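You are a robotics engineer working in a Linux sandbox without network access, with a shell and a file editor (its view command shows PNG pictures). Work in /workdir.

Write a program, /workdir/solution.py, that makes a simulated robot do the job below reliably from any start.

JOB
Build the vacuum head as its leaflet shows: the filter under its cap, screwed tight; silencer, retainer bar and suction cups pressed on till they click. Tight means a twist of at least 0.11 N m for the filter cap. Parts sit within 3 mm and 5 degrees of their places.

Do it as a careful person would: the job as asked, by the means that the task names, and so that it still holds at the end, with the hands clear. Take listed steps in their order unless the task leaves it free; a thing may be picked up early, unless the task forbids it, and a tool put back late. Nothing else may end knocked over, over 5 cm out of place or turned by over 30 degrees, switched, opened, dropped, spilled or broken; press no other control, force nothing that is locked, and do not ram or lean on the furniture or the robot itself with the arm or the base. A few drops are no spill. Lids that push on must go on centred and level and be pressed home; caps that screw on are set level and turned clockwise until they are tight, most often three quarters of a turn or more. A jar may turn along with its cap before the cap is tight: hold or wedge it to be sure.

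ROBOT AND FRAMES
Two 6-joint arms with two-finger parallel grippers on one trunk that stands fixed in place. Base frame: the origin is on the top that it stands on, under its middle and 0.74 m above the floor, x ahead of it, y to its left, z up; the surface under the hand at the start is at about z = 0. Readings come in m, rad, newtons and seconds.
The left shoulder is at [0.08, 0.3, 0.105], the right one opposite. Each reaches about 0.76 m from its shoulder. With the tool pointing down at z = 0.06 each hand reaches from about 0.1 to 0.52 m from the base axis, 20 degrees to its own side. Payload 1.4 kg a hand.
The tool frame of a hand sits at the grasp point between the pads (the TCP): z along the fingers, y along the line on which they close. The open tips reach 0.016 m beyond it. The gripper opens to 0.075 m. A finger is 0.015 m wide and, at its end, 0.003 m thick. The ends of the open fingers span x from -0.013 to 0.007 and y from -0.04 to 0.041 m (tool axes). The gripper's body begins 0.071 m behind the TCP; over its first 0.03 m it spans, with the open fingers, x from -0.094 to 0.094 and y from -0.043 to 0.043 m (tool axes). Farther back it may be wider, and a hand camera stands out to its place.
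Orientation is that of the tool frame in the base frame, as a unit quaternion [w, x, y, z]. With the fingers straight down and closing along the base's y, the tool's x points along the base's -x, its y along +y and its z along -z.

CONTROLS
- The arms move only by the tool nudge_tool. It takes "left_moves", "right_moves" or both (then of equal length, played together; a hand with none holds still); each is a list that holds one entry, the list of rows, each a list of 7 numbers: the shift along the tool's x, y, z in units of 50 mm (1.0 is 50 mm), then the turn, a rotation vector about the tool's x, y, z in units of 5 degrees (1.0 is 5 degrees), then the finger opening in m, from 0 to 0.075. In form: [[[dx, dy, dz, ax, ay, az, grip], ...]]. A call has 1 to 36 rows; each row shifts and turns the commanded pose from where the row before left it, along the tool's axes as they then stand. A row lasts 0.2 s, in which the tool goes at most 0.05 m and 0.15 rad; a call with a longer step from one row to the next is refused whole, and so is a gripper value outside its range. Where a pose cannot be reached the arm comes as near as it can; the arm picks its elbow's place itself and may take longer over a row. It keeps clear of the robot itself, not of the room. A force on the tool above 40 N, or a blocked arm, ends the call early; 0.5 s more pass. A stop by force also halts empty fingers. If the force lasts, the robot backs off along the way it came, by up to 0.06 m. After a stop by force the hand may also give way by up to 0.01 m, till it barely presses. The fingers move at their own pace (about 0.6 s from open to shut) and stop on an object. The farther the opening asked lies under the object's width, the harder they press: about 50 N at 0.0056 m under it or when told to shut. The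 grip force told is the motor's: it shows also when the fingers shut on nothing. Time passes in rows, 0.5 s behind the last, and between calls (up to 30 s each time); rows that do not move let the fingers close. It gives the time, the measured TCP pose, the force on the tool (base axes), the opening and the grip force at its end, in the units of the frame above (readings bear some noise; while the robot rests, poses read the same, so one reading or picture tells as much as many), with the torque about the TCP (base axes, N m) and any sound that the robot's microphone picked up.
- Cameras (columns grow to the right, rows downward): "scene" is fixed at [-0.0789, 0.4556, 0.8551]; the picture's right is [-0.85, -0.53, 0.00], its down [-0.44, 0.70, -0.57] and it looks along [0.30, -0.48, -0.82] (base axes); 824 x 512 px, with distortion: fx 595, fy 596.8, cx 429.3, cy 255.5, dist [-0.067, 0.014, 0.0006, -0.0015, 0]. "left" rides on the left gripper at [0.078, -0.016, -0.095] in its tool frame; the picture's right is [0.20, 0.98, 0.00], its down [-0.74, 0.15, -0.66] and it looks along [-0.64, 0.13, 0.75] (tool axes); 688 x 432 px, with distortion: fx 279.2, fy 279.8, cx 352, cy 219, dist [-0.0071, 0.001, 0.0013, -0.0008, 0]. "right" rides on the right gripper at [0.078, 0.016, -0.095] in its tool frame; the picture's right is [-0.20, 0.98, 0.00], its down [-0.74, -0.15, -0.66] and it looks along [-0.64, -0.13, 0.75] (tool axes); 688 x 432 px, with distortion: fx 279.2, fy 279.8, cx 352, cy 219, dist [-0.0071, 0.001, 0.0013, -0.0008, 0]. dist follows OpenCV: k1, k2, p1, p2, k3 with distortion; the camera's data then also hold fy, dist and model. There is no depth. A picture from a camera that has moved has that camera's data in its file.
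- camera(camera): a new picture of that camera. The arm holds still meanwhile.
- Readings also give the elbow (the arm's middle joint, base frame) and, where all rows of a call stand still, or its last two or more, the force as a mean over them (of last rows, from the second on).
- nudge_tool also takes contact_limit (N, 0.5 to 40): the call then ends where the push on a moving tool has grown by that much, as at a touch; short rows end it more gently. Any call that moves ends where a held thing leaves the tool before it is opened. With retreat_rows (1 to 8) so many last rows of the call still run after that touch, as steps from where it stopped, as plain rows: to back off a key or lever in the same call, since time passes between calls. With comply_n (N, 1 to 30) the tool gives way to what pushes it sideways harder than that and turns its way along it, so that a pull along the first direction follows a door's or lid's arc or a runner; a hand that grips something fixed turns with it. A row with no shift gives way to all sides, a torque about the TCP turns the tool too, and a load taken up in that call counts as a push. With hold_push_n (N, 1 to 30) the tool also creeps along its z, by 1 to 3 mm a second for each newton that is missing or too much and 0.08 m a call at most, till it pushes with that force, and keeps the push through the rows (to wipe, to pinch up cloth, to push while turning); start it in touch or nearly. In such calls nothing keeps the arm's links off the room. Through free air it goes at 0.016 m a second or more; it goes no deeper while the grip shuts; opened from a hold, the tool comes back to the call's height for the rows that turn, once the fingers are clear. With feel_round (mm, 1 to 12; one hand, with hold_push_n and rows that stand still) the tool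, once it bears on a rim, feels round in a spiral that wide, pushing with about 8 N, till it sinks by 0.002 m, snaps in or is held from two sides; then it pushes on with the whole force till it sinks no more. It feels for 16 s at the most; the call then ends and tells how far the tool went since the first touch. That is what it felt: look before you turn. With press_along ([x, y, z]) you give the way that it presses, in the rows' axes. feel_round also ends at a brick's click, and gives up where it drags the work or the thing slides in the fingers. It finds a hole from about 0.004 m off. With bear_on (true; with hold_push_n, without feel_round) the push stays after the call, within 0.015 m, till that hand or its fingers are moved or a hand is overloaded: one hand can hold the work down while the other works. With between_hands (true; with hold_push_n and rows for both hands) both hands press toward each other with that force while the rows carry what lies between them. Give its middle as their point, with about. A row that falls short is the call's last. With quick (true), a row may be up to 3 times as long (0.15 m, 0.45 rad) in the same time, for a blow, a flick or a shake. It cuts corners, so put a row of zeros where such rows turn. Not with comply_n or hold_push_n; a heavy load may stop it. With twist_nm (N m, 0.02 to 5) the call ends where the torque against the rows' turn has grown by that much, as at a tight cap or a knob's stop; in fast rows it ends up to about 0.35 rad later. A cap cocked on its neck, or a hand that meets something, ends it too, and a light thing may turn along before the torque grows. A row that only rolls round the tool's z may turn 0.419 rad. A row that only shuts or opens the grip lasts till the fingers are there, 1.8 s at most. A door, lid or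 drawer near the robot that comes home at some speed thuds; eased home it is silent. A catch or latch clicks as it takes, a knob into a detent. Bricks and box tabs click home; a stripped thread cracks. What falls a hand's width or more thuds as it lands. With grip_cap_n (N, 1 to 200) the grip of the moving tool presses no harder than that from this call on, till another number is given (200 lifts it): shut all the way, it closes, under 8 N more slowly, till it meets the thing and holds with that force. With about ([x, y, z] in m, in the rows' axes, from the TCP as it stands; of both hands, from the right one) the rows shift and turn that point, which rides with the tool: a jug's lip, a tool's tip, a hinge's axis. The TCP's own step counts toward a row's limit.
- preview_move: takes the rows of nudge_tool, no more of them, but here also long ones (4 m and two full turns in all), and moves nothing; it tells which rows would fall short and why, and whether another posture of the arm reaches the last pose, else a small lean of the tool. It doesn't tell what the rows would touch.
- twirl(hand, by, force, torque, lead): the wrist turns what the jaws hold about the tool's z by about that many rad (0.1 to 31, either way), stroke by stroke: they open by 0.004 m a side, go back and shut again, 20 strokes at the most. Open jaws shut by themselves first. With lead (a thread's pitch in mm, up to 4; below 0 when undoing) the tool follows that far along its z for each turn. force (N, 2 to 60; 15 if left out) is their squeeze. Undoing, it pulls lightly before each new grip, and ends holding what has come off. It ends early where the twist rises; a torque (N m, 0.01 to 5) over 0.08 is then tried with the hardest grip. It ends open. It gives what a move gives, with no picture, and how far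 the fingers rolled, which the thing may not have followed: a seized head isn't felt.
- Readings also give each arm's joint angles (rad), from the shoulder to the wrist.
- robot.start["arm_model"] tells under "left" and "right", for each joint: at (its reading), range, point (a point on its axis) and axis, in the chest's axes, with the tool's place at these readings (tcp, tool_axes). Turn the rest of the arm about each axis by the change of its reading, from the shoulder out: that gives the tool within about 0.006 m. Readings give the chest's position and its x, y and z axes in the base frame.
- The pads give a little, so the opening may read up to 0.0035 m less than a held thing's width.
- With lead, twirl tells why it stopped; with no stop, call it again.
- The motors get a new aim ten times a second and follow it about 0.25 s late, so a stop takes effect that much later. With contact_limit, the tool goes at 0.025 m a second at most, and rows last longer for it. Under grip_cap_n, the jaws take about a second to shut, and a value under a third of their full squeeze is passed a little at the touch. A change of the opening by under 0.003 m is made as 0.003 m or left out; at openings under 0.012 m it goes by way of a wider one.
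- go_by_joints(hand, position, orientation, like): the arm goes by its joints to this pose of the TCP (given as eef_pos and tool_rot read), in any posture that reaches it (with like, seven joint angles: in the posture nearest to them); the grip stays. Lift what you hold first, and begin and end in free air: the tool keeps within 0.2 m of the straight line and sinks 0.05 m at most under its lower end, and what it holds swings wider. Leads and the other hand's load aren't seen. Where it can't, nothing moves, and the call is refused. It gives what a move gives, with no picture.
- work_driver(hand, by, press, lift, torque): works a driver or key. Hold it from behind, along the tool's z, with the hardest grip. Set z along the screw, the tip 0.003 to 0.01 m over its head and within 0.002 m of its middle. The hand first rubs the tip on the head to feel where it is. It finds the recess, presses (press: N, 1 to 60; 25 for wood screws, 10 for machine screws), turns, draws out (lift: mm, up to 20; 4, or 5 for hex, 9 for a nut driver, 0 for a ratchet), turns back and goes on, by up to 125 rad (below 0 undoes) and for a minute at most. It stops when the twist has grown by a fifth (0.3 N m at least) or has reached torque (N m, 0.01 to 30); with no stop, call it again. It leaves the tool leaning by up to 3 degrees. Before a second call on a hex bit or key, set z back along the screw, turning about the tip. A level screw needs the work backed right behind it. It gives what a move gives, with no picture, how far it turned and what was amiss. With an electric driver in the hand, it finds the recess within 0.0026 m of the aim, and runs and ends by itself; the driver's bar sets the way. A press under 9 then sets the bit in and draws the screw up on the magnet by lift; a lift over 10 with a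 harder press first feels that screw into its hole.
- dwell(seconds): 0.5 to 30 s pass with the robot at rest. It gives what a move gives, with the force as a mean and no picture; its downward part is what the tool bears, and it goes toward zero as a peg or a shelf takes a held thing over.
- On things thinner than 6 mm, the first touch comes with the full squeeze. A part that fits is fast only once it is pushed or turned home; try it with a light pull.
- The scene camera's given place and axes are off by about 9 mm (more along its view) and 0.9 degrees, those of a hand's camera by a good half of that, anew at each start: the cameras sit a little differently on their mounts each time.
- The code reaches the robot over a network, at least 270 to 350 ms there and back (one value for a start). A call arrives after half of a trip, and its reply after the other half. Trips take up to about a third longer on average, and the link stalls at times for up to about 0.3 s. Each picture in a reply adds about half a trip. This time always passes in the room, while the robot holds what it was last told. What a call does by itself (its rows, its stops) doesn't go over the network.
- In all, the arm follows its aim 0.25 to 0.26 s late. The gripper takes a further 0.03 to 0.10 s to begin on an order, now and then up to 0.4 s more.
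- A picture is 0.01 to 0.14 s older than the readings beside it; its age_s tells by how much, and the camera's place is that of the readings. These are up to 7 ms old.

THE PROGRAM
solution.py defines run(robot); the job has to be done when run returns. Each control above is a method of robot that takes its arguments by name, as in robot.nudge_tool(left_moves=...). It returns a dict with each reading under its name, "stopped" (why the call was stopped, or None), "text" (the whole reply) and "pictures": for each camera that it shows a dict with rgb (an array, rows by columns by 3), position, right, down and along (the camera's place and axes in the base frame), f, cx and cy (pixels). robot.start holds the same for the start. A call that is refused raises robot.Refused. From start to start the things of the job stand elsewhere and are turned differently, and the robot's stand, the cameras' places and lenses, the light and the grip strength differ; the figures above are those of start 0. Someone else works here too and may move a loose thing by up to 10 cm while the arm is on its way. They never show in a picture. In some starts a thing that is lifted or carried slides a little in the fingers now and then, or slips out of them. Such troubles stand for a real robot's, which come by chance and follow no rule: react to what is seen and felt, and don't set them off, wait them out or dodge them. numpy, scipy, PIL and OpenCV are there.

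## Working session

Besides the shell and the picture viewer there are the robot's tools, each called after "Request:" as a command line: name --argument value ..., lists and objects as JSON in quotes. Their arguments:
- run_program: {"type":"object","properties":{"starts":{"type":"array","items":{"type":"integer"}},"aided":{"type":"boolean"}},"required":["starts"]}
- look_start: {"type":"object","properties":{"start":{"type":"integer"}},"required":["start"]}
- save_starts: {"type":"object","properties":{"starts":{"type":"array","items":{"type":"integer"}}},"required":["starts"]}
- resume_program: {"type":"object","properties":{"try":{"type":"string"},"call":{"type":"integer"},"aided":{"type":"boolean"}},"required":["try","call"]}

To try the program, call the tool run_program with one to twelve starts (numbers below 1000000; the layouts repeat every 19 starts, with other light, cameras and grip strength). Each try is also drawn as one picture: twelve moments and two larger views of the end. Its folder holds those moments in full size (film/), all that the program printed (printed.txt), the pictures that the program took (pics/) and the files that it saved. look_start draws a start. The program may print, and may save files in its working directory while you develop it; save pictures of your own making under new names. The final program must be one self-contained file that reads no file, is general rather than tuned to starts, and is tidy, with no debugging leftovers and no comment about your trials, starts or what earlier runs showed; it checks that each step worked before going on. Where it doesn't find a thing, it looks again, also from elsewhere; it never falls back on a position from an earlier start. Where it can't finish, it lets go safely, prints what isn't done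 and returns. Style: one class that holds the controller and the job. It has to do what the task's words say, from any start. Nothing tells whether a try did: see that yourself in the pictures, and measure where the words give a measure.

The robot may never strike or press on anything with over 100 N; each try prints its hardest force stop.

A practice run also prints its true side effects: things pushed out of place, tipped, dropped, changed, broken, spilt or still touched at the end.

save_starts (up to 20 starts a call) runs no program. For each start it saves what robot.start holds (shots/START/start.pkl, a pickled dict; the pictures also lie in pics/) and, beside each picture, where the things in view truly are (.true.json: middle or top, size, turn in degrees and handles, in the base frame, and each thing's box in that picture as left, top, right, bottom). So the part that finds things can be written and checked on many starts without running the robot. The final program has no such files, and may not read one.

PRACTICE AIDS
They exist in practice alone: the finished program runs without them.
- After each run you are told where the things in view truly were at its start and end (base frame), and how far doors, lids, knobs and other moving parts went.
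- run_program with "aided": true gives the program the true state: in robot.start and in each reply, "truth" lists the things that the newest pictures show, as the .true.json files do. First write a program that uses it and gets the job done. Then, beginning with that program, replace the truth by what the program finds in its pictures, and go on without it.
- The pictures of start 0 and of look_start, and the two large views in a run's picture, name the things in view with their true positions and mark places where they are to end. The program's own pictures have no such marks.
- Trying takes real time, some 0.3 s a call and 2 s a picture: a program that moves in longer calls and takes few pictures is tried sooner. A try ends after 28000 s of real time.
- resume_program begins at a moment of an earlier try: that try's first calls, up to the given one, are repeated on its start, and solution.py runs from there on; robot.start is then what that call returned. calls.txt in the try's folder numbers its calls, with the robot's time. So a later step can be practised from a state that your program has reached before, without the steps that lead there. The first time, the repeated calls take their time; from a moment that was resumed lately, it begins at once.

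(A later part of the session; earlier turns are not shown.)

```bash
cd /workdir && cat src/e_parts.py src/f_find.py
```

```text
# ---------------------------------------------------------------- parts

def fit_part(views, kind, pose, axes, spread, wobble, reaches=(8, 6, 4, 3, 2, 2)):
    """Fits a part's pose; spread is its uncertainty at its middle, along and round the axes of another pose."""
    frame = shift(*middle_of(kind, pose) - axes[:3, 3]) @ axes
    inner = inverse(frame) @ pose
    fit = fit_outline(views, moved_outline(kind.outline, inner), frame, spread, reaches, wobble=wobble)
    fit.pose = fit.pose @ inner
    return fit


def middle_of(kind, pose):
    return pose[..., :3, 3] + kind.length / 2 * pose[..., :3, 2]


def ring_balls(radius, z, x=0.0, y=0.0):
    points = circle_edge(x, y, z, radius, int(radius / 0.001) + 3)[0]
    return np.c_[points, np.zeros(len(points))]


def side_grasps(candidates, balls):
    """Yields (tool pose, width, overlap) for the (tool pose, width, contact line) in which the pads hold enough."""
    for pose, width, (start, end) in candidates:
        solids = hand_shape("left", round(width / MM)).solids
        line = apply(inverse(pose), np.linspace(start, end, 60)) + [0, width / 2 + MM, 0]
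        overlap = np.mean(distance_to(solids[0], line) < 0) * np.linalg.norm(np.subtract(end, start))
        if overlap > 0.0075 and solid_gap(move_balls(inverse(pose), balls), solids) > -0.0008:
            yield pose, width, min(overlap, 0.018)


def end_grasps(length):
    """Yields the grasps that hold a round part between its two ends."""
    for roll, depth in product((-90, 90), (0.005, 0.008, 0.011)):
        yield hand_pose((0, 0, length / 2), 0.0, 90 * DEG) @ turn("z", roll * DEG) @ shift(0.002, 0, -depth), length, 0.0


def grasp_table(grasps):
    poses, widths, overlaps = (np.array(column) for column in zip(*grasps))
    return Record(poses=poses, widths=widths, overlaps=overlaps)


def outside(solids, points, margin=0.0):
    """Which points are farther than the margin from all the solids."""
    return np.all([distance_to(solid, points) > margin for solid in solids], 0)


def scatter(solids, balls):
    """Random points inside the solids, and random points of a shell round them."""
    points = np.random.default_rng(0).uniform(balls[:, :3].min(0) - 0.015, balls[:, :3].max(0) + 0.015, (12000, 3))
    return points[~outside(solids, points, -MM)], points[outside(solids, points, 0.002) & ~outside(solids, points, 0.007)]


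def round_kind(name, look, squeeze, profile, zones, holes=(), two_ended=False, lit_depth=1.0):
    """A round part with z from its lower end; zones (low, high, radius) may be gripped. All in mm."""
    profile, zones = np.array(profile) * MM, np.array(zones) * MM
    length = profile[-1, 0]
    heights = np.arange(0.004, length, 0.005)
    radii = np.min([np.interp(heights + offset, *profile.T) for offset in (-0.002, 0, 0.002)], 0)
    balls = np.vstack([np.c_[np.outer(heights, UP), np.min([radii, heights, length - heights], 0)],
                       *[ring_balls(radius, z) for z, radius in profile[[0, profile[:, 1].argmax(), -1]]]])
    candidates = [(hand_pose(height * UP, 0.0, tilt * DEG) @ shift(0.001, 0, -depth), 2 * radius, (low * UP, high * UP))
                  for (low, high, radius), tilt, depth in product(zones, range(-165, 181, 15), (0.003, 0.0105))
                  for height in np.arange(low + 0.002, high, 0.004)]
    solids = [hull(prism(max(first[1], second[1]), first[0], second[0]))
              for first, second in zip(profile, profile[1:]) if second[0] - first[0] > 0.002]
    return Record(name=name, look=look, squeeze=squeeze, press_squeeze=squeeze * 1.5, length=length, radius=profile[:, 1].max(), balls=balls, solids=solids,
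                  outline=round_outline(profile, look, [(z * MM, r * MM, facing) for z, r, facing in holes]),
                  grasps=grasp_table([*side_grasps(candidates, balls), *end_grasps(length)]), turns=turn("z", np.arange(24) * 15 * DEG),
                  round=True, two_ended=two_ended, template=scatter(solids, balls), lit_depth=lit_depth)


def bar_kind():
    xs, ys, length = (-0.067, 0.067), (-0.016, 0.016), 0.011
    balls = np.vstack([beads((-0.063, y, z), (0.063, y, z), 0.004, 0.009) for y in (-0.012, 0, 0.012)
                       for z in (0.004, 0.007)])
    candidates = [(hand_pose((x, 0, 0.005), 0.0, tilt * DEG) @ shift(0.001, 0, -depth), 0.032,
                   ((xs[0], 0, 0.006), (xs[1], 0, 0.006)))
                  for x, tilt, depth in product(np.arange(-4, 5) * 0.014, range(-45, 46, 15), (0.007, 0.0105))]
    outline = edge_model([(box_edge(xs, ys, length, 0.004), ORANGE, -1), (box_edge(xs, ys, 0.0, 0.004), ORANGE, 1),
                          *[(circle_edge(x, 0, length, 0.0066, 14), DARK, 0) for x, _ in STEM_HOLES]])
    grasps, solids = grasp_table(side_grasps(candidates, balls)), [hull(corners(xs, ys, [0, length]))]
    grasps.overlaps -= 0.5 * np.abs(apply(grasps.poses, [[0, 0, 0.009]])[:, 0, 0])
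    return Record(name="retainer bar", look=ORANGE, squeeze=45, press_squeeze=60, length=length, radius=0.069, balls=balls,
                  outline=outline, solids=solids, template=scatter(solids, balls), lit_depth=1.0,
                  grasps=grasps, turns=turn("z", np.array([0, np.pi])),
                  round=False, two_ended=True)


FILTER = round_kind("filter", ANY, 18, [(0, 8), (1, 9), (33, 9), (34, 8)], [(1, 33, 9)],
                    [(0, 8.4, -1), (34, 8.4, 1)], two_ended=True, lit_depth=0.009)
CAP = round_kind("filter cap", GREEN, 22, [(0, 16.6), (38.2, 16.6), (41, 13.8)], [(0, 38, 16.6)], [(0, 13, -1)])
SILENCER = round_kind("silencer", DARK, 35, [(0, 4.7), (1, 5.7), (11, 5.7), (11, 9.5), (43.4, 9.5), (44.9, 8)],
                      [(11, 43, 9.7), (0, 11, 5.7)])
STEM = round_kind("stem", BRASS, 35, [(0, 4.1), (0.8, 4.9), (15, 4.9), (15, 8.5), (17.6, 8.5), (17.6, 6), (43.9, 6),
                                  (45.4, 4.8), (45.4, 3.5), (51.6, 3.5), (52.9, 2.5)], [(18, 44, 6), (1, 15, 4.9)])
CUP = round_kind("suction cup", BLUE, 18, [(0, 8.1), (9.6, 8.1), (11.8, 10.3), (14.4, 8.1), (16.9, 10.3), (19.4, 8.1),
                                       (24, 10.6)], [(11, 24, 10.4), (0, 10, 8.1)])
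BAR = bar_kind()


def step(kind, place, height, entry, rest=0.0, snaps=False):
    """A part's seat on the body. The part meets its mate entry above the seat, and rests loosely at rest above it."""
    return Record(kind=kind, seat=shift(*place, height), entry=entry, rest=rest, snaps=snaps)


STEPS = [step(FILTER, COLLAR, TOP, 0.012), step(CAP, COLLAR, TOP, 0.034, 0.005),
         step(SILENCER, SILENCER_HOLE, 0.054, 0.011, 0.0015, True),
         *[step(STEM, hole, 0.05, 0.015) for hole in STEM_HOLES],
         step(BAR, (0, STEM_HOLES[0][1]), PAD_TOP, 0.0335, 0.0015, True),
         *[step(CUP, hole, 0.0954, 0.0076, 0.0045, True) for hole in STEM_HOLES]]

SLAB = hull(corners([-0.1, 0.1], [-0.07, 0.07], [-0.01, 0.008]))
SLAB_EDGES = [(box_edge((-0.1, 0.1), (-0.07, 0.07), 0.008, 0.008), ANY, 0),
              (box_edge((-0.055, 0.055), (-0.0675, -0.056), 0.008, 0.006), BRIGHT, 0)]
LABEL = hull(corners([-0.055, 0.055], [-0.0675, -0.056], [0, 0.016]))
RACK = hull(corners([-0.09, 0.09], [-0.04, -0.016], [0, 0.026]))
STEM_BOARD = Record(
    solids=[SLAB, RACK], dark_spots=[(x, -0.028) for x in np.arange(-0.08, 0.081, 0.016)],
    balls=np.vstack([beads((x, 0.012, 0.011), (x, 0.058, 0.011), 0.0035, 0.006) for x in (-0.028, 0.028)]),
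    outline=edge_model(SLAB_EDGES + [(box_edge((-0.09, 0.09), (-0.04, -0.016), 0.026, 0.006), ANY, 0)],
                       [RACK + [0, 0, 0, MM]]))
PINS = [(x, -0.028) for x in (-0.072, -0.024, 0.024, 0.072)]
CUP_BOARD = Record(
    solids=[SLAB], dark_spots=PINS + [(x + dx, 0.032) for x in (-0.064, 0.064) for dx in (-0.008, 0, 0.008)],
    balls=np.vstack([ring_balls(0.012, 0.012, -0.064, 0.032) + [0, 0, 0, 0.003], [[0.064, 0.032, 0.01, 0.01]],
                     ring_balls(0.008, 0.018, 0.064, 0.032) + [0, 0, 0, 0.0025], [[*pin, 0.012, 0.0035] for pin in PINS]]),
    outline=edge_model(SLAB_EDGES + [(circle_edge(-0.064, 0.032, 0.014, 0.0135, 40), DARK, -1),
                                     (circle_edge(0.064, 0.032, 0.02, 0.01, 40), DARK, -1)]))


# ---------------------------------------------------------------- finding things

VOXEL = 0.004
VOXELS = np.stack(np.meshgrid(np.arange(0.08, 0.56, VOXEL), np.arange(-0.56, 0.56, VOXEL),
                              np.arange(VOXEL / 2, 0.072, VOXEL), indexing="ij"), -1).astype(np.float32)
# Shades are logarithms of lightness, of red over green and of yellow over blue, all relative to the table's.
SHADES = {"filter": (0.55, 0.05, 0.06), "filter cap": (-0.42, -0.5, 0.11), "silencer": (-0.75, 0.0, 0.0),
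          "stem": (-0.4, 0.22, 0.95), "retainer bar": (-0.24, 0.78, 0.8), "suction cup": (-0.43, -0.44, -0.72),
          "teal": (-0.28, -0.42, -0.19), "table": (0.0, 0.0, 0.0), "plate": (-0.64, -0.1, -0.2)}
TO_SHADE = np.array([[1 / 3, 1, 0.5], [1 / 3, -1, 0.5], [1 / 3, 0, -1]], np.float32)


def pixel_weights(view):
    """How much every fourth pixel tells about the bench: nothing if it shows a blocker, most if it looks down."""
    eye, pixels = view.pose[:3, 3], np.dstack(np.meshgrid(*(np.arange(2, size, 4) for size in view.rgb.shape[1::-1])))
    rays = np.dstack([(pixels - view.centre) / view.focal, np.ones(pixels.shape[:2])]) @ view.pose[:3, :3].T
    floor = eye + rays * (0.008 - eye[2]) / np.minimum(rays[..., 2:], -0.05)
    covered = hidden(floor.reshape(-1, 3), eye, view.blockers).reshape(floor.shape[:2]).astype(np.uint8)
    return np.maximum(-unit(rays)[..., 2] - 0.25, 0) * (cv2.dilate(covered, np.ones((3, 3))) == 0)


def with_shades(views):
    """Yields the views of one camera with each pixel's lightness and the number of its nearest shade."""
    pictures = [np.log(view.rgb + np.float32(12)) @ TO_SHADE for view in views]
    cast = np.median([picture[::8, ::8] for picture in pictures], (0, 1, 2))
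    for view, picture in zip(views, pictures):
        shades = picture - cast
        grey = (np.abs(shades[2::4, 2::4, 1:]).max(-1) < 0.1) & (pixel_weights(view) > 0.2)
        shades[..., 0] -= np.median(shades[2::4, 2::4, 0][grey]) if grey.any() else 0
        light = np.clip(shades[..., 0], -0.5, 0.5)
        around = cv2.medianBlur(np.uint8(np.clip(shades[2::4, 2::4, 0] * 100 + 128, 0, 255)), 25)
        shades[..., 0] -= np.maximum(cv2.resize((around - np.float32(128)) / 100, light.shape[::-1]), -0.3)
        distances = [(shades - np.float32(shade)) ** 2 @ np.float32([0.15, 1, 1]) for shade in SHADES.values()]
        yield changed(view, light=light, shades=np.argmin(distances, 0).astype(np.uint8))


def vote(views):
    """For each shade, the share of the views that show it at each voxel; under "light", the mean lightness."""
    points = VOXELS.reshape(-1, 3)
    sums = np.zeros((len(points), len(SHADES) + 2), np.float32)
    for view in views:
        pixels = project(view, points)
        seen = np.flatnonzero(inside(view, pixels))
        column, row = np.rint(pixels[seen]).astype(int).T
        weight = pixel_weights(view)[row // 4, column // 4]
        sums[seen, view.shades[row, column]] += weight
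        sums[seen, -2] += weight * view.light[row, column]
        sums[seen, -1] += weight
    shares = (sums[:, :-1] / (sums[:, -1:] + 0.3)).T.reshape(-1, *VOXELS.shape[:3])
    return dict(zip([*SHADES, "light"], shares))


def voxel_values(volume, points):
    cells = np.clip(np.rint((points - VOXELS[0, 0, 0]) / VOXEL).astype(int), 0, np.array(volume.shape) - 1)
    return volume[cells[..., 0], cells[..., 1], cells[..., 2]]


def carved(volume, solids, margin):
    """The volume with nothing left in and near the solids."""
    volume, cells = volume.copy(), np.nonzero(volume)
    volume[cells] *= outside(solids, VOXELS[cells], margin)
    return volume


def nearest_views(views, point, count):
    """The views that show a point best."""
    seen = [view for view in views if inside(view, project(view, point), 12)
            and not hidden(point[None], view.pose[:3, 3], view.blockers)[0]]
    return sorted(seen, key=lambda view: np.linalg.norm(view.pose[:3, 3] - point))[:count]


def find_leaflets(votes):
    """The half-space behind the leaflets, from their bright lower edge."""
    poses = np.array([shift(x) @ turn("z", yaw * DEG) for x in np.arange(0.38, 0.55, 0.002) for yaw in range(-5, 6)])
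    front, behind = (voxel_values(votes["light"], apply(poses, corners(xs, np.arange(-0.4, 0.4, 0.01), [0])))
                     for xs in ([-0.004, -0.008], [0.002, 0.006]))
    return placed(poses[(behind - front).sum(1).argmax()], np.array([[-0.82, 0.0, 0.572, -0.002]]))


def find_cloth(votes, leaflets):
    """Solids round the folded shirts, which are teal or as yellow as brass."""
    layer = ((votes["stem"] + votes["teal"])[..., 5] > 0.6) & outside([leaflets], VOXELS[..., 5, :])
    layer = cv2.morphologyEx(cv2.morphologyEx(layer.astype(np.uint8), cv2.MORPH_CLOSE, np.ones((3, 3))),
                             cv2.MORPH_OPEN, np.ones((9, 9)))
    count, patches = cv2.connectedComponents(layer)
    flats = [VOXELS[patches == k, 0, :2] for k in range(1, count)]
    return [hull(np.vstack([np.c_[flat, np.full(len(flat), z)] for z in (-0.01, 0.028)]))
            for flat in flats if len(flat) * VOXEL ** 2 > 0.003]


def find_boards(votes, views, solids):
    """The boards that show outside the solids, found by their bright labels and their outlines."""
    points = np.dstack([GRID, np.full(GRID.shape[:2], 0.007)])
    light = voxel_values(votes["light"], points)
    detail = np.clip(light - cv2.blur(light, (25, 25)), -0.2, 0.2) * outside(solids, points, 0.005)
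    label = [(x, -0.062) for x in np.arange(-0.05, 0.051, 0.01)]
    edges = [(x, y) for x in (-0.103, 0.103) for y in (-0.05, 0, 0.05)] + [(x, -0.073) for x, _ in label[::2]]
    boards, kinds = [], [STEM_BOARD, CUP_BOARD]
    while kinds:
        guesses = best_placements(lambda angle: 1.5 * gathered(detail, label, angle) - gathered(
            detail, edges + kinds[0].dark_spots, angle), np.arange(0, 360, 3) * DEG, 4)
        fits = [(fit_outline(nearest_views(views, guess[:3, 3] + 0.01 * UP, 6), kind.outline, guess @ turn("z", yaw),
                             [0.005, 0.005, 0.001, 0.005, 0.005, 0.05], (8, 5, 3, 2), wobble=0.0007), k)
                for guess, yaw, (k, kind) in product(guesses, (0, np.pi), enumerate(kinds))]
        fit, k = max(fits, key=lambda pair: pair[0].quality)
        if fit.quality < 0.45:
            break
        boards.append(Record(kind=kinds.pop(k), pose=level(fit.pose, 0.0)))
        detail *= outside([placed(boards[-1].pose, SLAB)], points)
    return boards


def resting_poses(kind):
    """The ways in which a part may stand, lie or lean on the table or a board, its middle over the origin."""
    attitudes, bases = turn("z", np.arange(0, 180, 6) * DEG), (0, 0.007, 0.014)
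    if kind.round:
        attitudes, bases = np.concatenate([
            turn("z", np.arange(0, 360 if tilt % 180 else 1, 15) * DEG) @ turn("x", tilt * DEG)
            for tilt in (0, 60, 75, 90, 105, 120, 180) if tilt <= 90 or not kind.two_ended]), (0, 0.009)
    poses = attitudes @ shift(z=-kind.length / 2)
    balls = move_balls(poses, kind.balls)
    return np.concatenate([shift(z=base - (balls[..., 2] - balls[..., 3]).min(1)) @ poses for base in bases])


def template(kind, pose):
    """Points inside a part, where it shows its shade, and points of a shell round them."""
    points = [apply(pose, spots) for spots in kind.template]
    lowest = max(points[0][:, 2].max() - kind.lit_depth, 0.0)
    return [spots[spots[:, 2] > lowest][:80] for spots in points]


def template_scores(share, kind, poses):
    """For each pose, shifted to each column of voxels, by how much the votes inside exceed those round it."""
    rim, (rows, columns, _) = 22, share.shape
    padded = np.pad(np.moveaxis(share, 2, 0), [(0, 2), (rim, rim), (rim, rim)])
    scores = np.zeros((len(poses), rows, columns), np.float32)
    for score, pose in zip(scores, poses):
        for points, sign in zip(template(kind, pose), (1, -1)):
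            cells = np.rint(points / VOXEL + [rim, rim, -0.5]).astype(int)
            score += sign * sum(padded[z, x:x + rows, y:y + columns] for x, y, z in cells) / len(cells)
    return scores


def painted(view, kind):
    """The view with the pixels of the kind's shade in a colour that fits its look, and all others grey."""
    colour = np.uint8(128 + 120 * (kind.look if kind.look.any() else BRIGHT))
    rgb = np.where((view.shades == list(SHADES).index(kind.name))[..., None], colour, np.uint8(128))
    return changed(view, rgb=cv2.GaussianBlur(rgb, (0, 0), 1.2))


def best_fit(kind, starts, views):
    """The best fit of a part from one of the poses, either way round, or from a little along its axis."""
    masks = [painted(view, kind) for view in views]

    def refined(pose, rough=True):
        lean = 0.02 if abs(pose[2, 2]) > 0.99 else 0.2
        spread = [0.005, 0.005, 0.004, lean, lean, 0.2]
        if rough:
            pose = fit_part(masks, kind, pose, np.eye(4), spread, 0.0007, (10, 6, 4)).pose
        return fit_part(views, kind, pose, np.eye(4), spread, 0.0007, (4, 3, 2))

    ways = [np.eye(4), shift(z=kind.length) @ turn("x", np.pi)][:1 if kind.two_ended else 2]
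    fits = [refined(pose @ way) for pose, way in product(starts, ways)]
    best = max(fits, key=lambda fit: fit.quality)
    if best.quality < 0.8:
        fits += [refined(best.pose @ way @ shift(z=along * MM), False)
                 for way, along in product(ways, (-14, -10, -6, -3, 0, 3, 6, 10, 14))]
        fits.append(refined(max(fits, key=lambda fit: fit.quality * fit.count).pose, False))
    most = max(fit.count for fit in fits)
    return max(fits, key=lambda fit: fit.quality * (fit.count / max(most, 1)) ** 0.3)


def find_parts(kind, share, views, count):
    """The poses of up to count parts of a kind, from the votes for its shade and from the views."""
    attitudes = resting_poses(kind)
    scores, columns = template_scores(share, kind, attitudes), VOXELS[..., 0, :2]
    found = []
    for _ in range(count + 4):
        if scores.max() < 0.1 or sum(merit > 1.15 for merit, _ in found) == count:
            break
        near = np.linalg.norm(columns - columns.reshape(-1, 2)[scores.max(0).argmax()], axis=-1) < 0.013
        poses = shift(*columns[near][scores[:, near].argmax(1)].T) @ attitudes
        starts = []
        for pose in poses[np.argsort(-scores[:, near].max(1) - (np.abs(poses[:, 2, 2]) > 0.99))]:
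            if all(abs(pose[:3, 2] @ other[:3, 2]) < 0.85 for other in starts):
                starts.append(pose)
        scores[:, near] = 0
        fit = best_fit(kind, starts[:4], nearest_views(views, middle_of(kind, starts[0]), 7))
        inner, shell = template(kind, fit.pose)
        if not len(inner):
            continue
        peak = voxel_values(share, inner).mean() - voxel_values(share, shell).mean()
        if fit.quality > 0.45 and peak > 0.15 and fit.quality + peak > 0.85:
            found.append((fit.quality + peak, fit.pose))
            share = carved(share, [placed(fit.pose, solid) for solid in kind.solids], 0.002)
            scores[:, np.linalg.norm(columns[..., None, :] - inner[::4, :2], axis=-1).min(-1) < 0.008] = 0
    return [pose for _, pose in sorted(found, key=lambda pair: -pair[0])[:count]]
```

```bash
cd /workdir && cat t25.py sv.py harness.py dev.py lg.sh v.py t31.py ed.py build.py; cat exp.py | head -40
```

```text
from sv import *
import time
for k in eval(sys.argv[1]):
    b=load(k); t0=time.process_time(); b.parts=[]; F=b.frame(); T=b.things()
    b.map_bench(b.views)
    print('==',k,'t %.0f'%(time.process_time()-t0),'cloth',len(b.cloth),end='')
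    for o in b.boards:
        t=[t for t in T if t['name']==('stem board' if o.kind is STEM_BOARD else 'cup board')][0]
        e=to_step(inverse(F@shift(*t['centre'][:2])@turn('z',t['yaw']*DEG))@o.pose); print('  ',t['name'],(e[:2]*1000).round(),'%.1f'%np.degrees(e[5]),max(o.quality),end='')
    print()
    for n,kind in KINDS.items():
        fits=[p.fit for p in b.parts if p.kind is kind]; tr=[t for t in T if t['name']==n]; out=[]
        for f in fits:
            m=middle_of(kind,f.pose); t=min(tr,key=lambda t:np.linalg.norm(apply(F,np.array(t['centre']))-m)); d=np.linalg.norm(apply(F,np.array(t['centre']))-m)*1000
            tilt=np.degrees(np.arccos(np.clip(f.pose[2,2],-1,1)))
            out.append('%s q%.2f s%.2f p%.2f d%.0f t%d/%d'%('OK' if d<3.5 and abs(tilt-t['tilt'])<6 else 'xx',f.quality,f.support,f.peak,d,tilt,t['tilt']))
        if any(o[:2]=='xx' for o in out) or len(out)<len(tr) or kind.name in sys.argv[2:] or min(f.quality+f.peak for f in fits)<1.2: print('   %-12s'%kind.name,' | '.join(out))
    b.views=[]; b.dump('tmp/map%d'%k)
from harness import *
def path(k): s=95+k; return '%s_start%d/survey'%('022' if s<=100 else '023' if s<=107 else '024',s)
def load(k): return Dev.load(None,path(k))
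def mosaic(b,h=0.004,views=None):
    st=[]
    for v in views or b.views:
        rgb,seen=level_picture(v,h); rgb[~seen]=np.nan; st.append(rgb)
    import warnings; warnings.simplefilter('ignore')
    return np.nan_to_num(np.nanmedian(st,0)),np.isfinite(np.array(st)[...,0]).sum(0)
def top(im): return im[::-1,::-1]
"""dev subclass with dump / load and truth access"""
import sys; sys.path.insert(0,'/workdir')
from dev import *
from vh import *
import vh
COUNT=[0]
def fill(v):
    if v.rgb is None:
        fs=sorted((f for f in os.listdir(v.path[0]+'/pics') if f.endswith('png') and not f.startswith('000')),key=lambda f:int(f.split('_')[0]))
        f=fs[v.path[1]]; assert v.hand in f
        v.rgb=cv2.GaussianBlur(cv2.imread(v.path[0]+'/pics/'+f)[...,::-1].copy(),(0,0),0.6)
    return v
class Dev(VacuumHeadBuilder):
    def photograph(s,hand):
        v=super().photograph(hand); v.truth=getattr(s.robot,'truth',None); v.call=s.robot.calls
        s.shots=getattr(s,'shots',[]); s.shots.append(v); v.path=(os.getcwd(),COUNT[0]); COUNT[0]+=1
        for o in s.shots[:-6]:
            if o.rgb is not None and not any(o is w for w in s.views): o.rgb=None
        return v
    def dump(s,name):
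        d={k:v for k,v in vars(s).items() if k!='robot'}; d['calls']=s.robot.calls
        d['reading']={k:v for k,v in s.reading.items() if k!='pictures'}
        light=lambda v:changed(v,rgb=None) if hasattr(v,'path') else v
        d['views']=[light(v) for v in s.views]; d['shots']=[light(v) for v in getattr(s,'shots',[])]
        f=open(name+'.pkl','wb'); _P(f).dump(d); f.close()
    @classmethod
    def load(cls,robot,path):
        d=_U(open('/workdir/runs/'+path+'.pkl','rb')).load()
        if robot is None: robot=Record(start=d['reading'],calls=0)
        b=cls(robot); robot.calls=d.pop('calls'); vars(b).update(d)
        for v in b.views+getattr(b,'shots',[]):
            if isinstance(getattr(v,'path',0),str): v.path=(os.path.dirname(os.path.dirname(v.path)),[w.call for w in b.shots].index(v.call))
        for v in b.views: fill(v)
        if hasattr(robot,'r'): b.shots=[]
        return b
    def things(s):
        out={}
        for v in s.views:
            for t in v.truth or []: out[(t['name'],tuple(np.round(t['centre'],3)))]=t
        return list(out.values())
    def frame(s,things=None):
        """true world -> my world"""
        t=[t for t in things or s.things() if t['name']=='vacuum head body'][0]
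        return s.body@inverse(shift(*t['centre'][:2])@turn('z',t['yaw']*DEG))
    def from_truth(s):
        F=s.frame(); s.parts=[]; s.boards=[]; s.cloth=[]
        for t in s.things():
            T=F@shift(*t['centre'])@turn('z',t.get('yaw',0)*DEG); n=t['name']
            if n in KINDS:
                k=KINDS[n]; P=T@turn('x',t['tilt']*DEG)@shift(z=-k.length/2)
                if k.round:
                    vs=[v for v in s.views if inside(v,project(v,T[:3,3]),12) and not hidden(T[None,:3,3],v.pose[:3,3],v.blockers)[0] and np.linalg.norm(v.pose[:3,3]-T[:3,3])<0.33]
                    st=[P] if t['tilt'] in(0,180) else [T@turn('z',a*DEG)@turn('x',t['tilt']*DEG)@shift(z=-k.length/2) for a in range(0,360,15)]
                    P=max((fit_outline(vs[:6],k.outline,p,[.004]*3+[.1,.1,.001],(8,6,4,3,2,2)) for p in st),key=lambda f:f.quality).pose
                    P=axis_pose(P[:3,3],P[:3,2])
                s.parts.append(Record(kind=k,pose=P,hand=None,mounted=False))
            elif 'board' in n: s.boards.append(Record(kind=STEM_BOARD if 'stem' in n else CUP_BOARD,pose=level(T,0)))
            elif 'shirt' in n: s.cloth.append(placed(shift(*T[:2,3]),hull(corners([-.13,.13],[-.095,.095],[0,.025]))))
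KINDS={'cup stem':STEM,'air filter':FILTER,'suction cup':CUP,'filter cap':CAP,'silencer':SILENCER,'retainer bar':BAR}
import copyreg
class _P(pickle.Pickler):
    def persistent_id(s,o):
        if isinstance(o,Record):
            for n in ('STEM','FILTER','CUP','CAP','SILENCER','BAR','STEM_BOARD','CUP_BOARD'):
                if o is getattr(vh,n): return n
            for k,st in enumerate(vh.STEPS):
                if o is st: return 'STEPS%d'%k
class _U(pickle.Unpickler):
    def persistent_load(s,n): return vh.STEPS[int(n[5:])] if n.startswith('STEPS') else getattr(vh,n)
def crop(v,point,half=0.04,size=300):
    c=project(v,np.array(point)); r=int(half*v.focal[0]/np.linalg.norm(v.pose[:3,3]-point))
    im=cv2.getRectSubPix(v.rgb,(2*r,2*r),(float(c[0]),float(c[1])))
    return cv2.resize(im,(size,size),interpolation=cv2.INTER_CUBIC)[::-1,::-1].copy()
def sheet(ims,cols,path,gain=1.0):
    ims=list(ims); ims+=[np.zeros_like(ims[0])]*(-len(ims)%cols)
    im=np.vstack([np.hstack(ims[i:i+cols]) for i in range(0,len(ims),cols)])
    cv2.imwrite(path,np.clip(im[...,::-1]*gain,0,255).astype(np.uint8))
def overlay(v,outline,pose,im=None,reach=2):
    im=v.rgb.copy() if im is None else im
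    pts,px,ac,sl,lk=visible_outline(v,outline,pose)
    if len(px):
        off,cl=find_edges(v,px,ac,lk,reach)
        for p,o,c in zip(px,off,cl): cv2.circle(im,tuple(np.rint(p).astype(int)),1,(0,255,0) if c>0 and abs(o)<1.2 else (255,0,0),-1)
    return im
"""development helpers: logging wrapper around robot"""
import numpy as np, pickle, time, os, sys, traceback
from kin import *
np.set_printoptions(precision=4,suppress=True,linewidth=200)
_out=open('out.txt','a') if os.getcwd().startswith('/workdir/runs') else None
def say(*a): print(*a,file=_out,flush=True)
class Log:
    def __init__(s,robot,calls=0):
        s.r=robot; s.log=[('start',{},s.strip(robot.start))]; s.start=robot.start; s.Refused=robot.Refused; s.last=dict(robot.start); s.calls=calls; s.truth=robot.start.get('truth')
    def strip(s,r):
        r=dict(r); r['pictures']={}
        return r
    def __getattr__(s,name):
        f=getattr(s.r,name)
        def call(**k):
            s.calls+=1
            r=f(**k); s.log.append((name,k,s.strip(r)))
            if 'left_eef_pos' in r: s.last=r
            if r.get('truth'): s.truth=r['truth']
            return r
        return call
    def save(s): pickle.dump(s.log,open('log.pkl','wb'))
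def pose(r,h): return np.array(r[h+'_eef_pos']),q2R(r[h+'_tool_rot'])
#!/bin/bash
# short log of a run
grep -v ' lag \[' runs/$1/out.txt | grep -v ' watch ' | grep -v ' lower ' | grep -v ' insert ' | grep -v ' mount_part ' | cut -c1-${2:-170}
"""v.py RUN/pkl first last [cols scale]: montage of shots by call number, with the body outline"""
from harness import *
b=Dev.load(None,sys.argv[1]); lo,hi=int(sys.argv[2]),int(sys.argv[3]); cols=int(sys.argv[4]) if len(sys.argv)>4 else 3; sc=float(sys.argv[5]) if len(sys.argv)>5 else 0.72
ims=[]
for v in b.shots:
    if lo<=v.call<=hi:
        fill(v); im=v.rgb
        if len(sys.argv)>6: im=overlay(v,body_outline,b.body)
        im=cv2.resize(im[::-1,::-1],None,fx=sc,fy=sc,interpolation=cv2.INTER_AREA); cv2.putText(im,'%d %s %s'%(v.call,v.hand,getattr(v,'anchored','')),(5,15),0,0.5,(255,0,0)); ims.append(im)
sheet(ims,cols,'tmp/m.png',1.3)
"""t31.py RUN first last: calls with poses, commanded end pose integrated from the rows"""
from harness import *
L=pickle.load(open('runs/%s/log.pkl'%sys.argv[1],'rb')); off=int(sys.argv[4]) if len(sys.argv)>4 else 0
def P(r,h):
    T=shift(*r[h+'_eef_pos']); T[:3,:3]=Rotation.from_quat(np.roll(r[h+'_tool_rot'],-1)).as_matrix(); return T
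prev=lambda c:next(L[i][2] for i in range(c-off-1,-1,-1) if 'left_eef_pos' in L[i][2])
for c in range(int(sys.argv[2]),int(sys.argv[3])+1):
    n,k,r=L[c-off]
    if n!='nudge_tool': continue
    h='left' if 'left_moves' in k else 'right'; rows=np.array(k[h+'_moves'][0]); T=P(prev(c),h)
    for row in rows: T=T@to_pose(row[:6]*np.repeat([0.05,5*DEG],3))
    print(c,h,len(rows),'to',(T[:3,3]*1000).round(),'at',(np.array(r[h+'_eef_pos'])*1000).round(),'q',arm_joints(h,P(r,h))[0].round(2),'w',r[h+'_gripper_width'],'other',(np.array(r[OTHER[h]+'_eef_pos'])*1000).round(),[l[:110] for l in r['text'].splitlines() if not l.startswith(('time','left_','right_','chest','left j','right j'))])
"""helper for edits"""
def sub(path,old,new,count=1):
    s=open('/workdir/'+path).read(); assert s.count(old)>=1,(path,old[:60]); assert count!=1 or s.count(old)==1,('many',path,old[:60])
    open('/workdir/'+path,'w').write(s.replace(old,new))
def span(path,start,end,new):
    s=open('/workdir/'+path).read(); i=s.index(start); j=s.index(end,i+1) if end else len(s)
    open('/workdir/'+path,'w').write(s[:i]+new+s[j:])
import glob
open('/workdir/vh.py','w').write(''.join(open(f).read() for f in sorted(glob.glob('/workdir/src/*.py'))).rstrip()+'\n')
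from harness import *
def rep(b,hand,tag=''):
    r=b.reading; T=b.felt_tool(hand); C=b.tool(hand); p=b.held[hand]
    rel=apply(inverse(b.body),(T@p.pose)[:3,3] if p else T[:3,3])*1000
    extra=[l for l in r['text'].splitlines() if not any(l.startswith(k) for k in ('time','left_','right_','chest','left joints','right joints'))]
    say('#%d'%b.robot.calls,tag,'at',rel.round(1),'cmd-felt',((C-T)[:3,3]*1000).round(1),'F',r[hand+'_ft_force'],r.get(hand+'_mean force',''),'T',r[hand+'_ft_torque'],'w',r[hand+'_gripper_width'],r[hand+'_gripper_force'],'t',r['time'],'|',r['stopped'],extra)
def truth_of(b,name,near):
    F=b.frame(b.things()); best=None
    for t in b.robot.truth or []:
        if t['name']==name:
            p=apply(F,t['centre'])
            if best is None or np.linalg.norm(p-near)<np.linalg.norm(best[0]-near): best=(p,t)
    if best: say('   truth',name,(apply(inverse(b.body),best[0])*1000).round(1),{k:v for k,v in best[1].items() if k not in('name','box','size')})
NAME={k.name:n for n,k in KINDS.items()}
def shot(b,hand,part):
    v=b.photograph(hand); truth_of(b,NAME[part.kind.name],b.part_pose(part)[:3,3]); return v
def part_of(b,kind,near=None):
    ps=[p for p in b.parts if p.kind is kind and not p.mounted]
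    return ps[0] if near is None else min(ps,key=lambda p:np.linalg.norm(p.pose[:2,3]-near))
def refit(b,part,views):
    f=fit_outline(views,part.kind.outline,part.pose,[.003]*3+[.03,.03,.001 if part.kind.round else .05],(6,4,3,2,2))
    say('   refit',(to_step(inverse(part.pose)@f.pose)*[1000,1000,1000,57,57,57]).round(1),'q %.2f'%f.quality,f.count); return f
def pick(b,hand,part,a,g,squeeze=20,room=0.012):
    G=part.kind.turns[a]@part.kind.grasps.poses[g]; w=part.kind.grasps.widths[g]
    say('pick',part.kind.name,hand,'G',(part.kind.grasps.poses[g][:3,3]*1000).round(1),'tilt %.0f'%np.degrees(np.arctan2(part.kind.grasps.poses[g][0,2],-part.kind.grasps.poses[g][2,2])))
    if b.grip[hand]<0.07: b.set_grip(hand,0.075)
    assert b.travel(hand,part.pose@G@shift(z=-0.06))
    v=shot(b,hand,part); f=refit(b,part,[v])
    if f.quality>0.5: part.pose=f.pose
    b.set_grip(hand,w+room)
    b.slide(hand,part.pose@G@shift(z=-0.02),0.02,rest=0); b.slide(hand,part.pose@G,0.008); rep(b,hand,'down')
    b.set_grip(hand,0,squeeze); rep(b,hand,'shut')
    part.pose=inverse(b.felt_tool(hand))@part.pose; part.hand=hand; b.held[hand]=part
    b.slide(hand,shift(z=0.03)@b.tool(hand)); rep(b,hand,'up')
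def inhand(b,hand,part,v):
    f=fit_outline([v],part.kind.outline,v.tool@part.pose,[.002]*3+[.03,.03,.001 if part.kind.round else .03],(6,4,3,2,2))
    new=inverse(v.tool)@f.pose; say('   inhand',((new-part.pose)[:3,3]*1000).round(1),'axis',(new-part.pose)[:3,2].round(3),'q %.2f'%f.quality,f.count); return new
def watch(b,hand,point,avoid=None):
    bench=b.obstacles(); other=b.other_balls(hand); o=OTHER[hand]; To=b.tool(o)
    C=np.array([hand_pose(point,h*DEG,pi*DEG)@shift(-0.02,0,-d) for h,pi,d in product(range(-180,180,15),(15,30,45,60),(0.06,0.09,0.12,0.15))])
```

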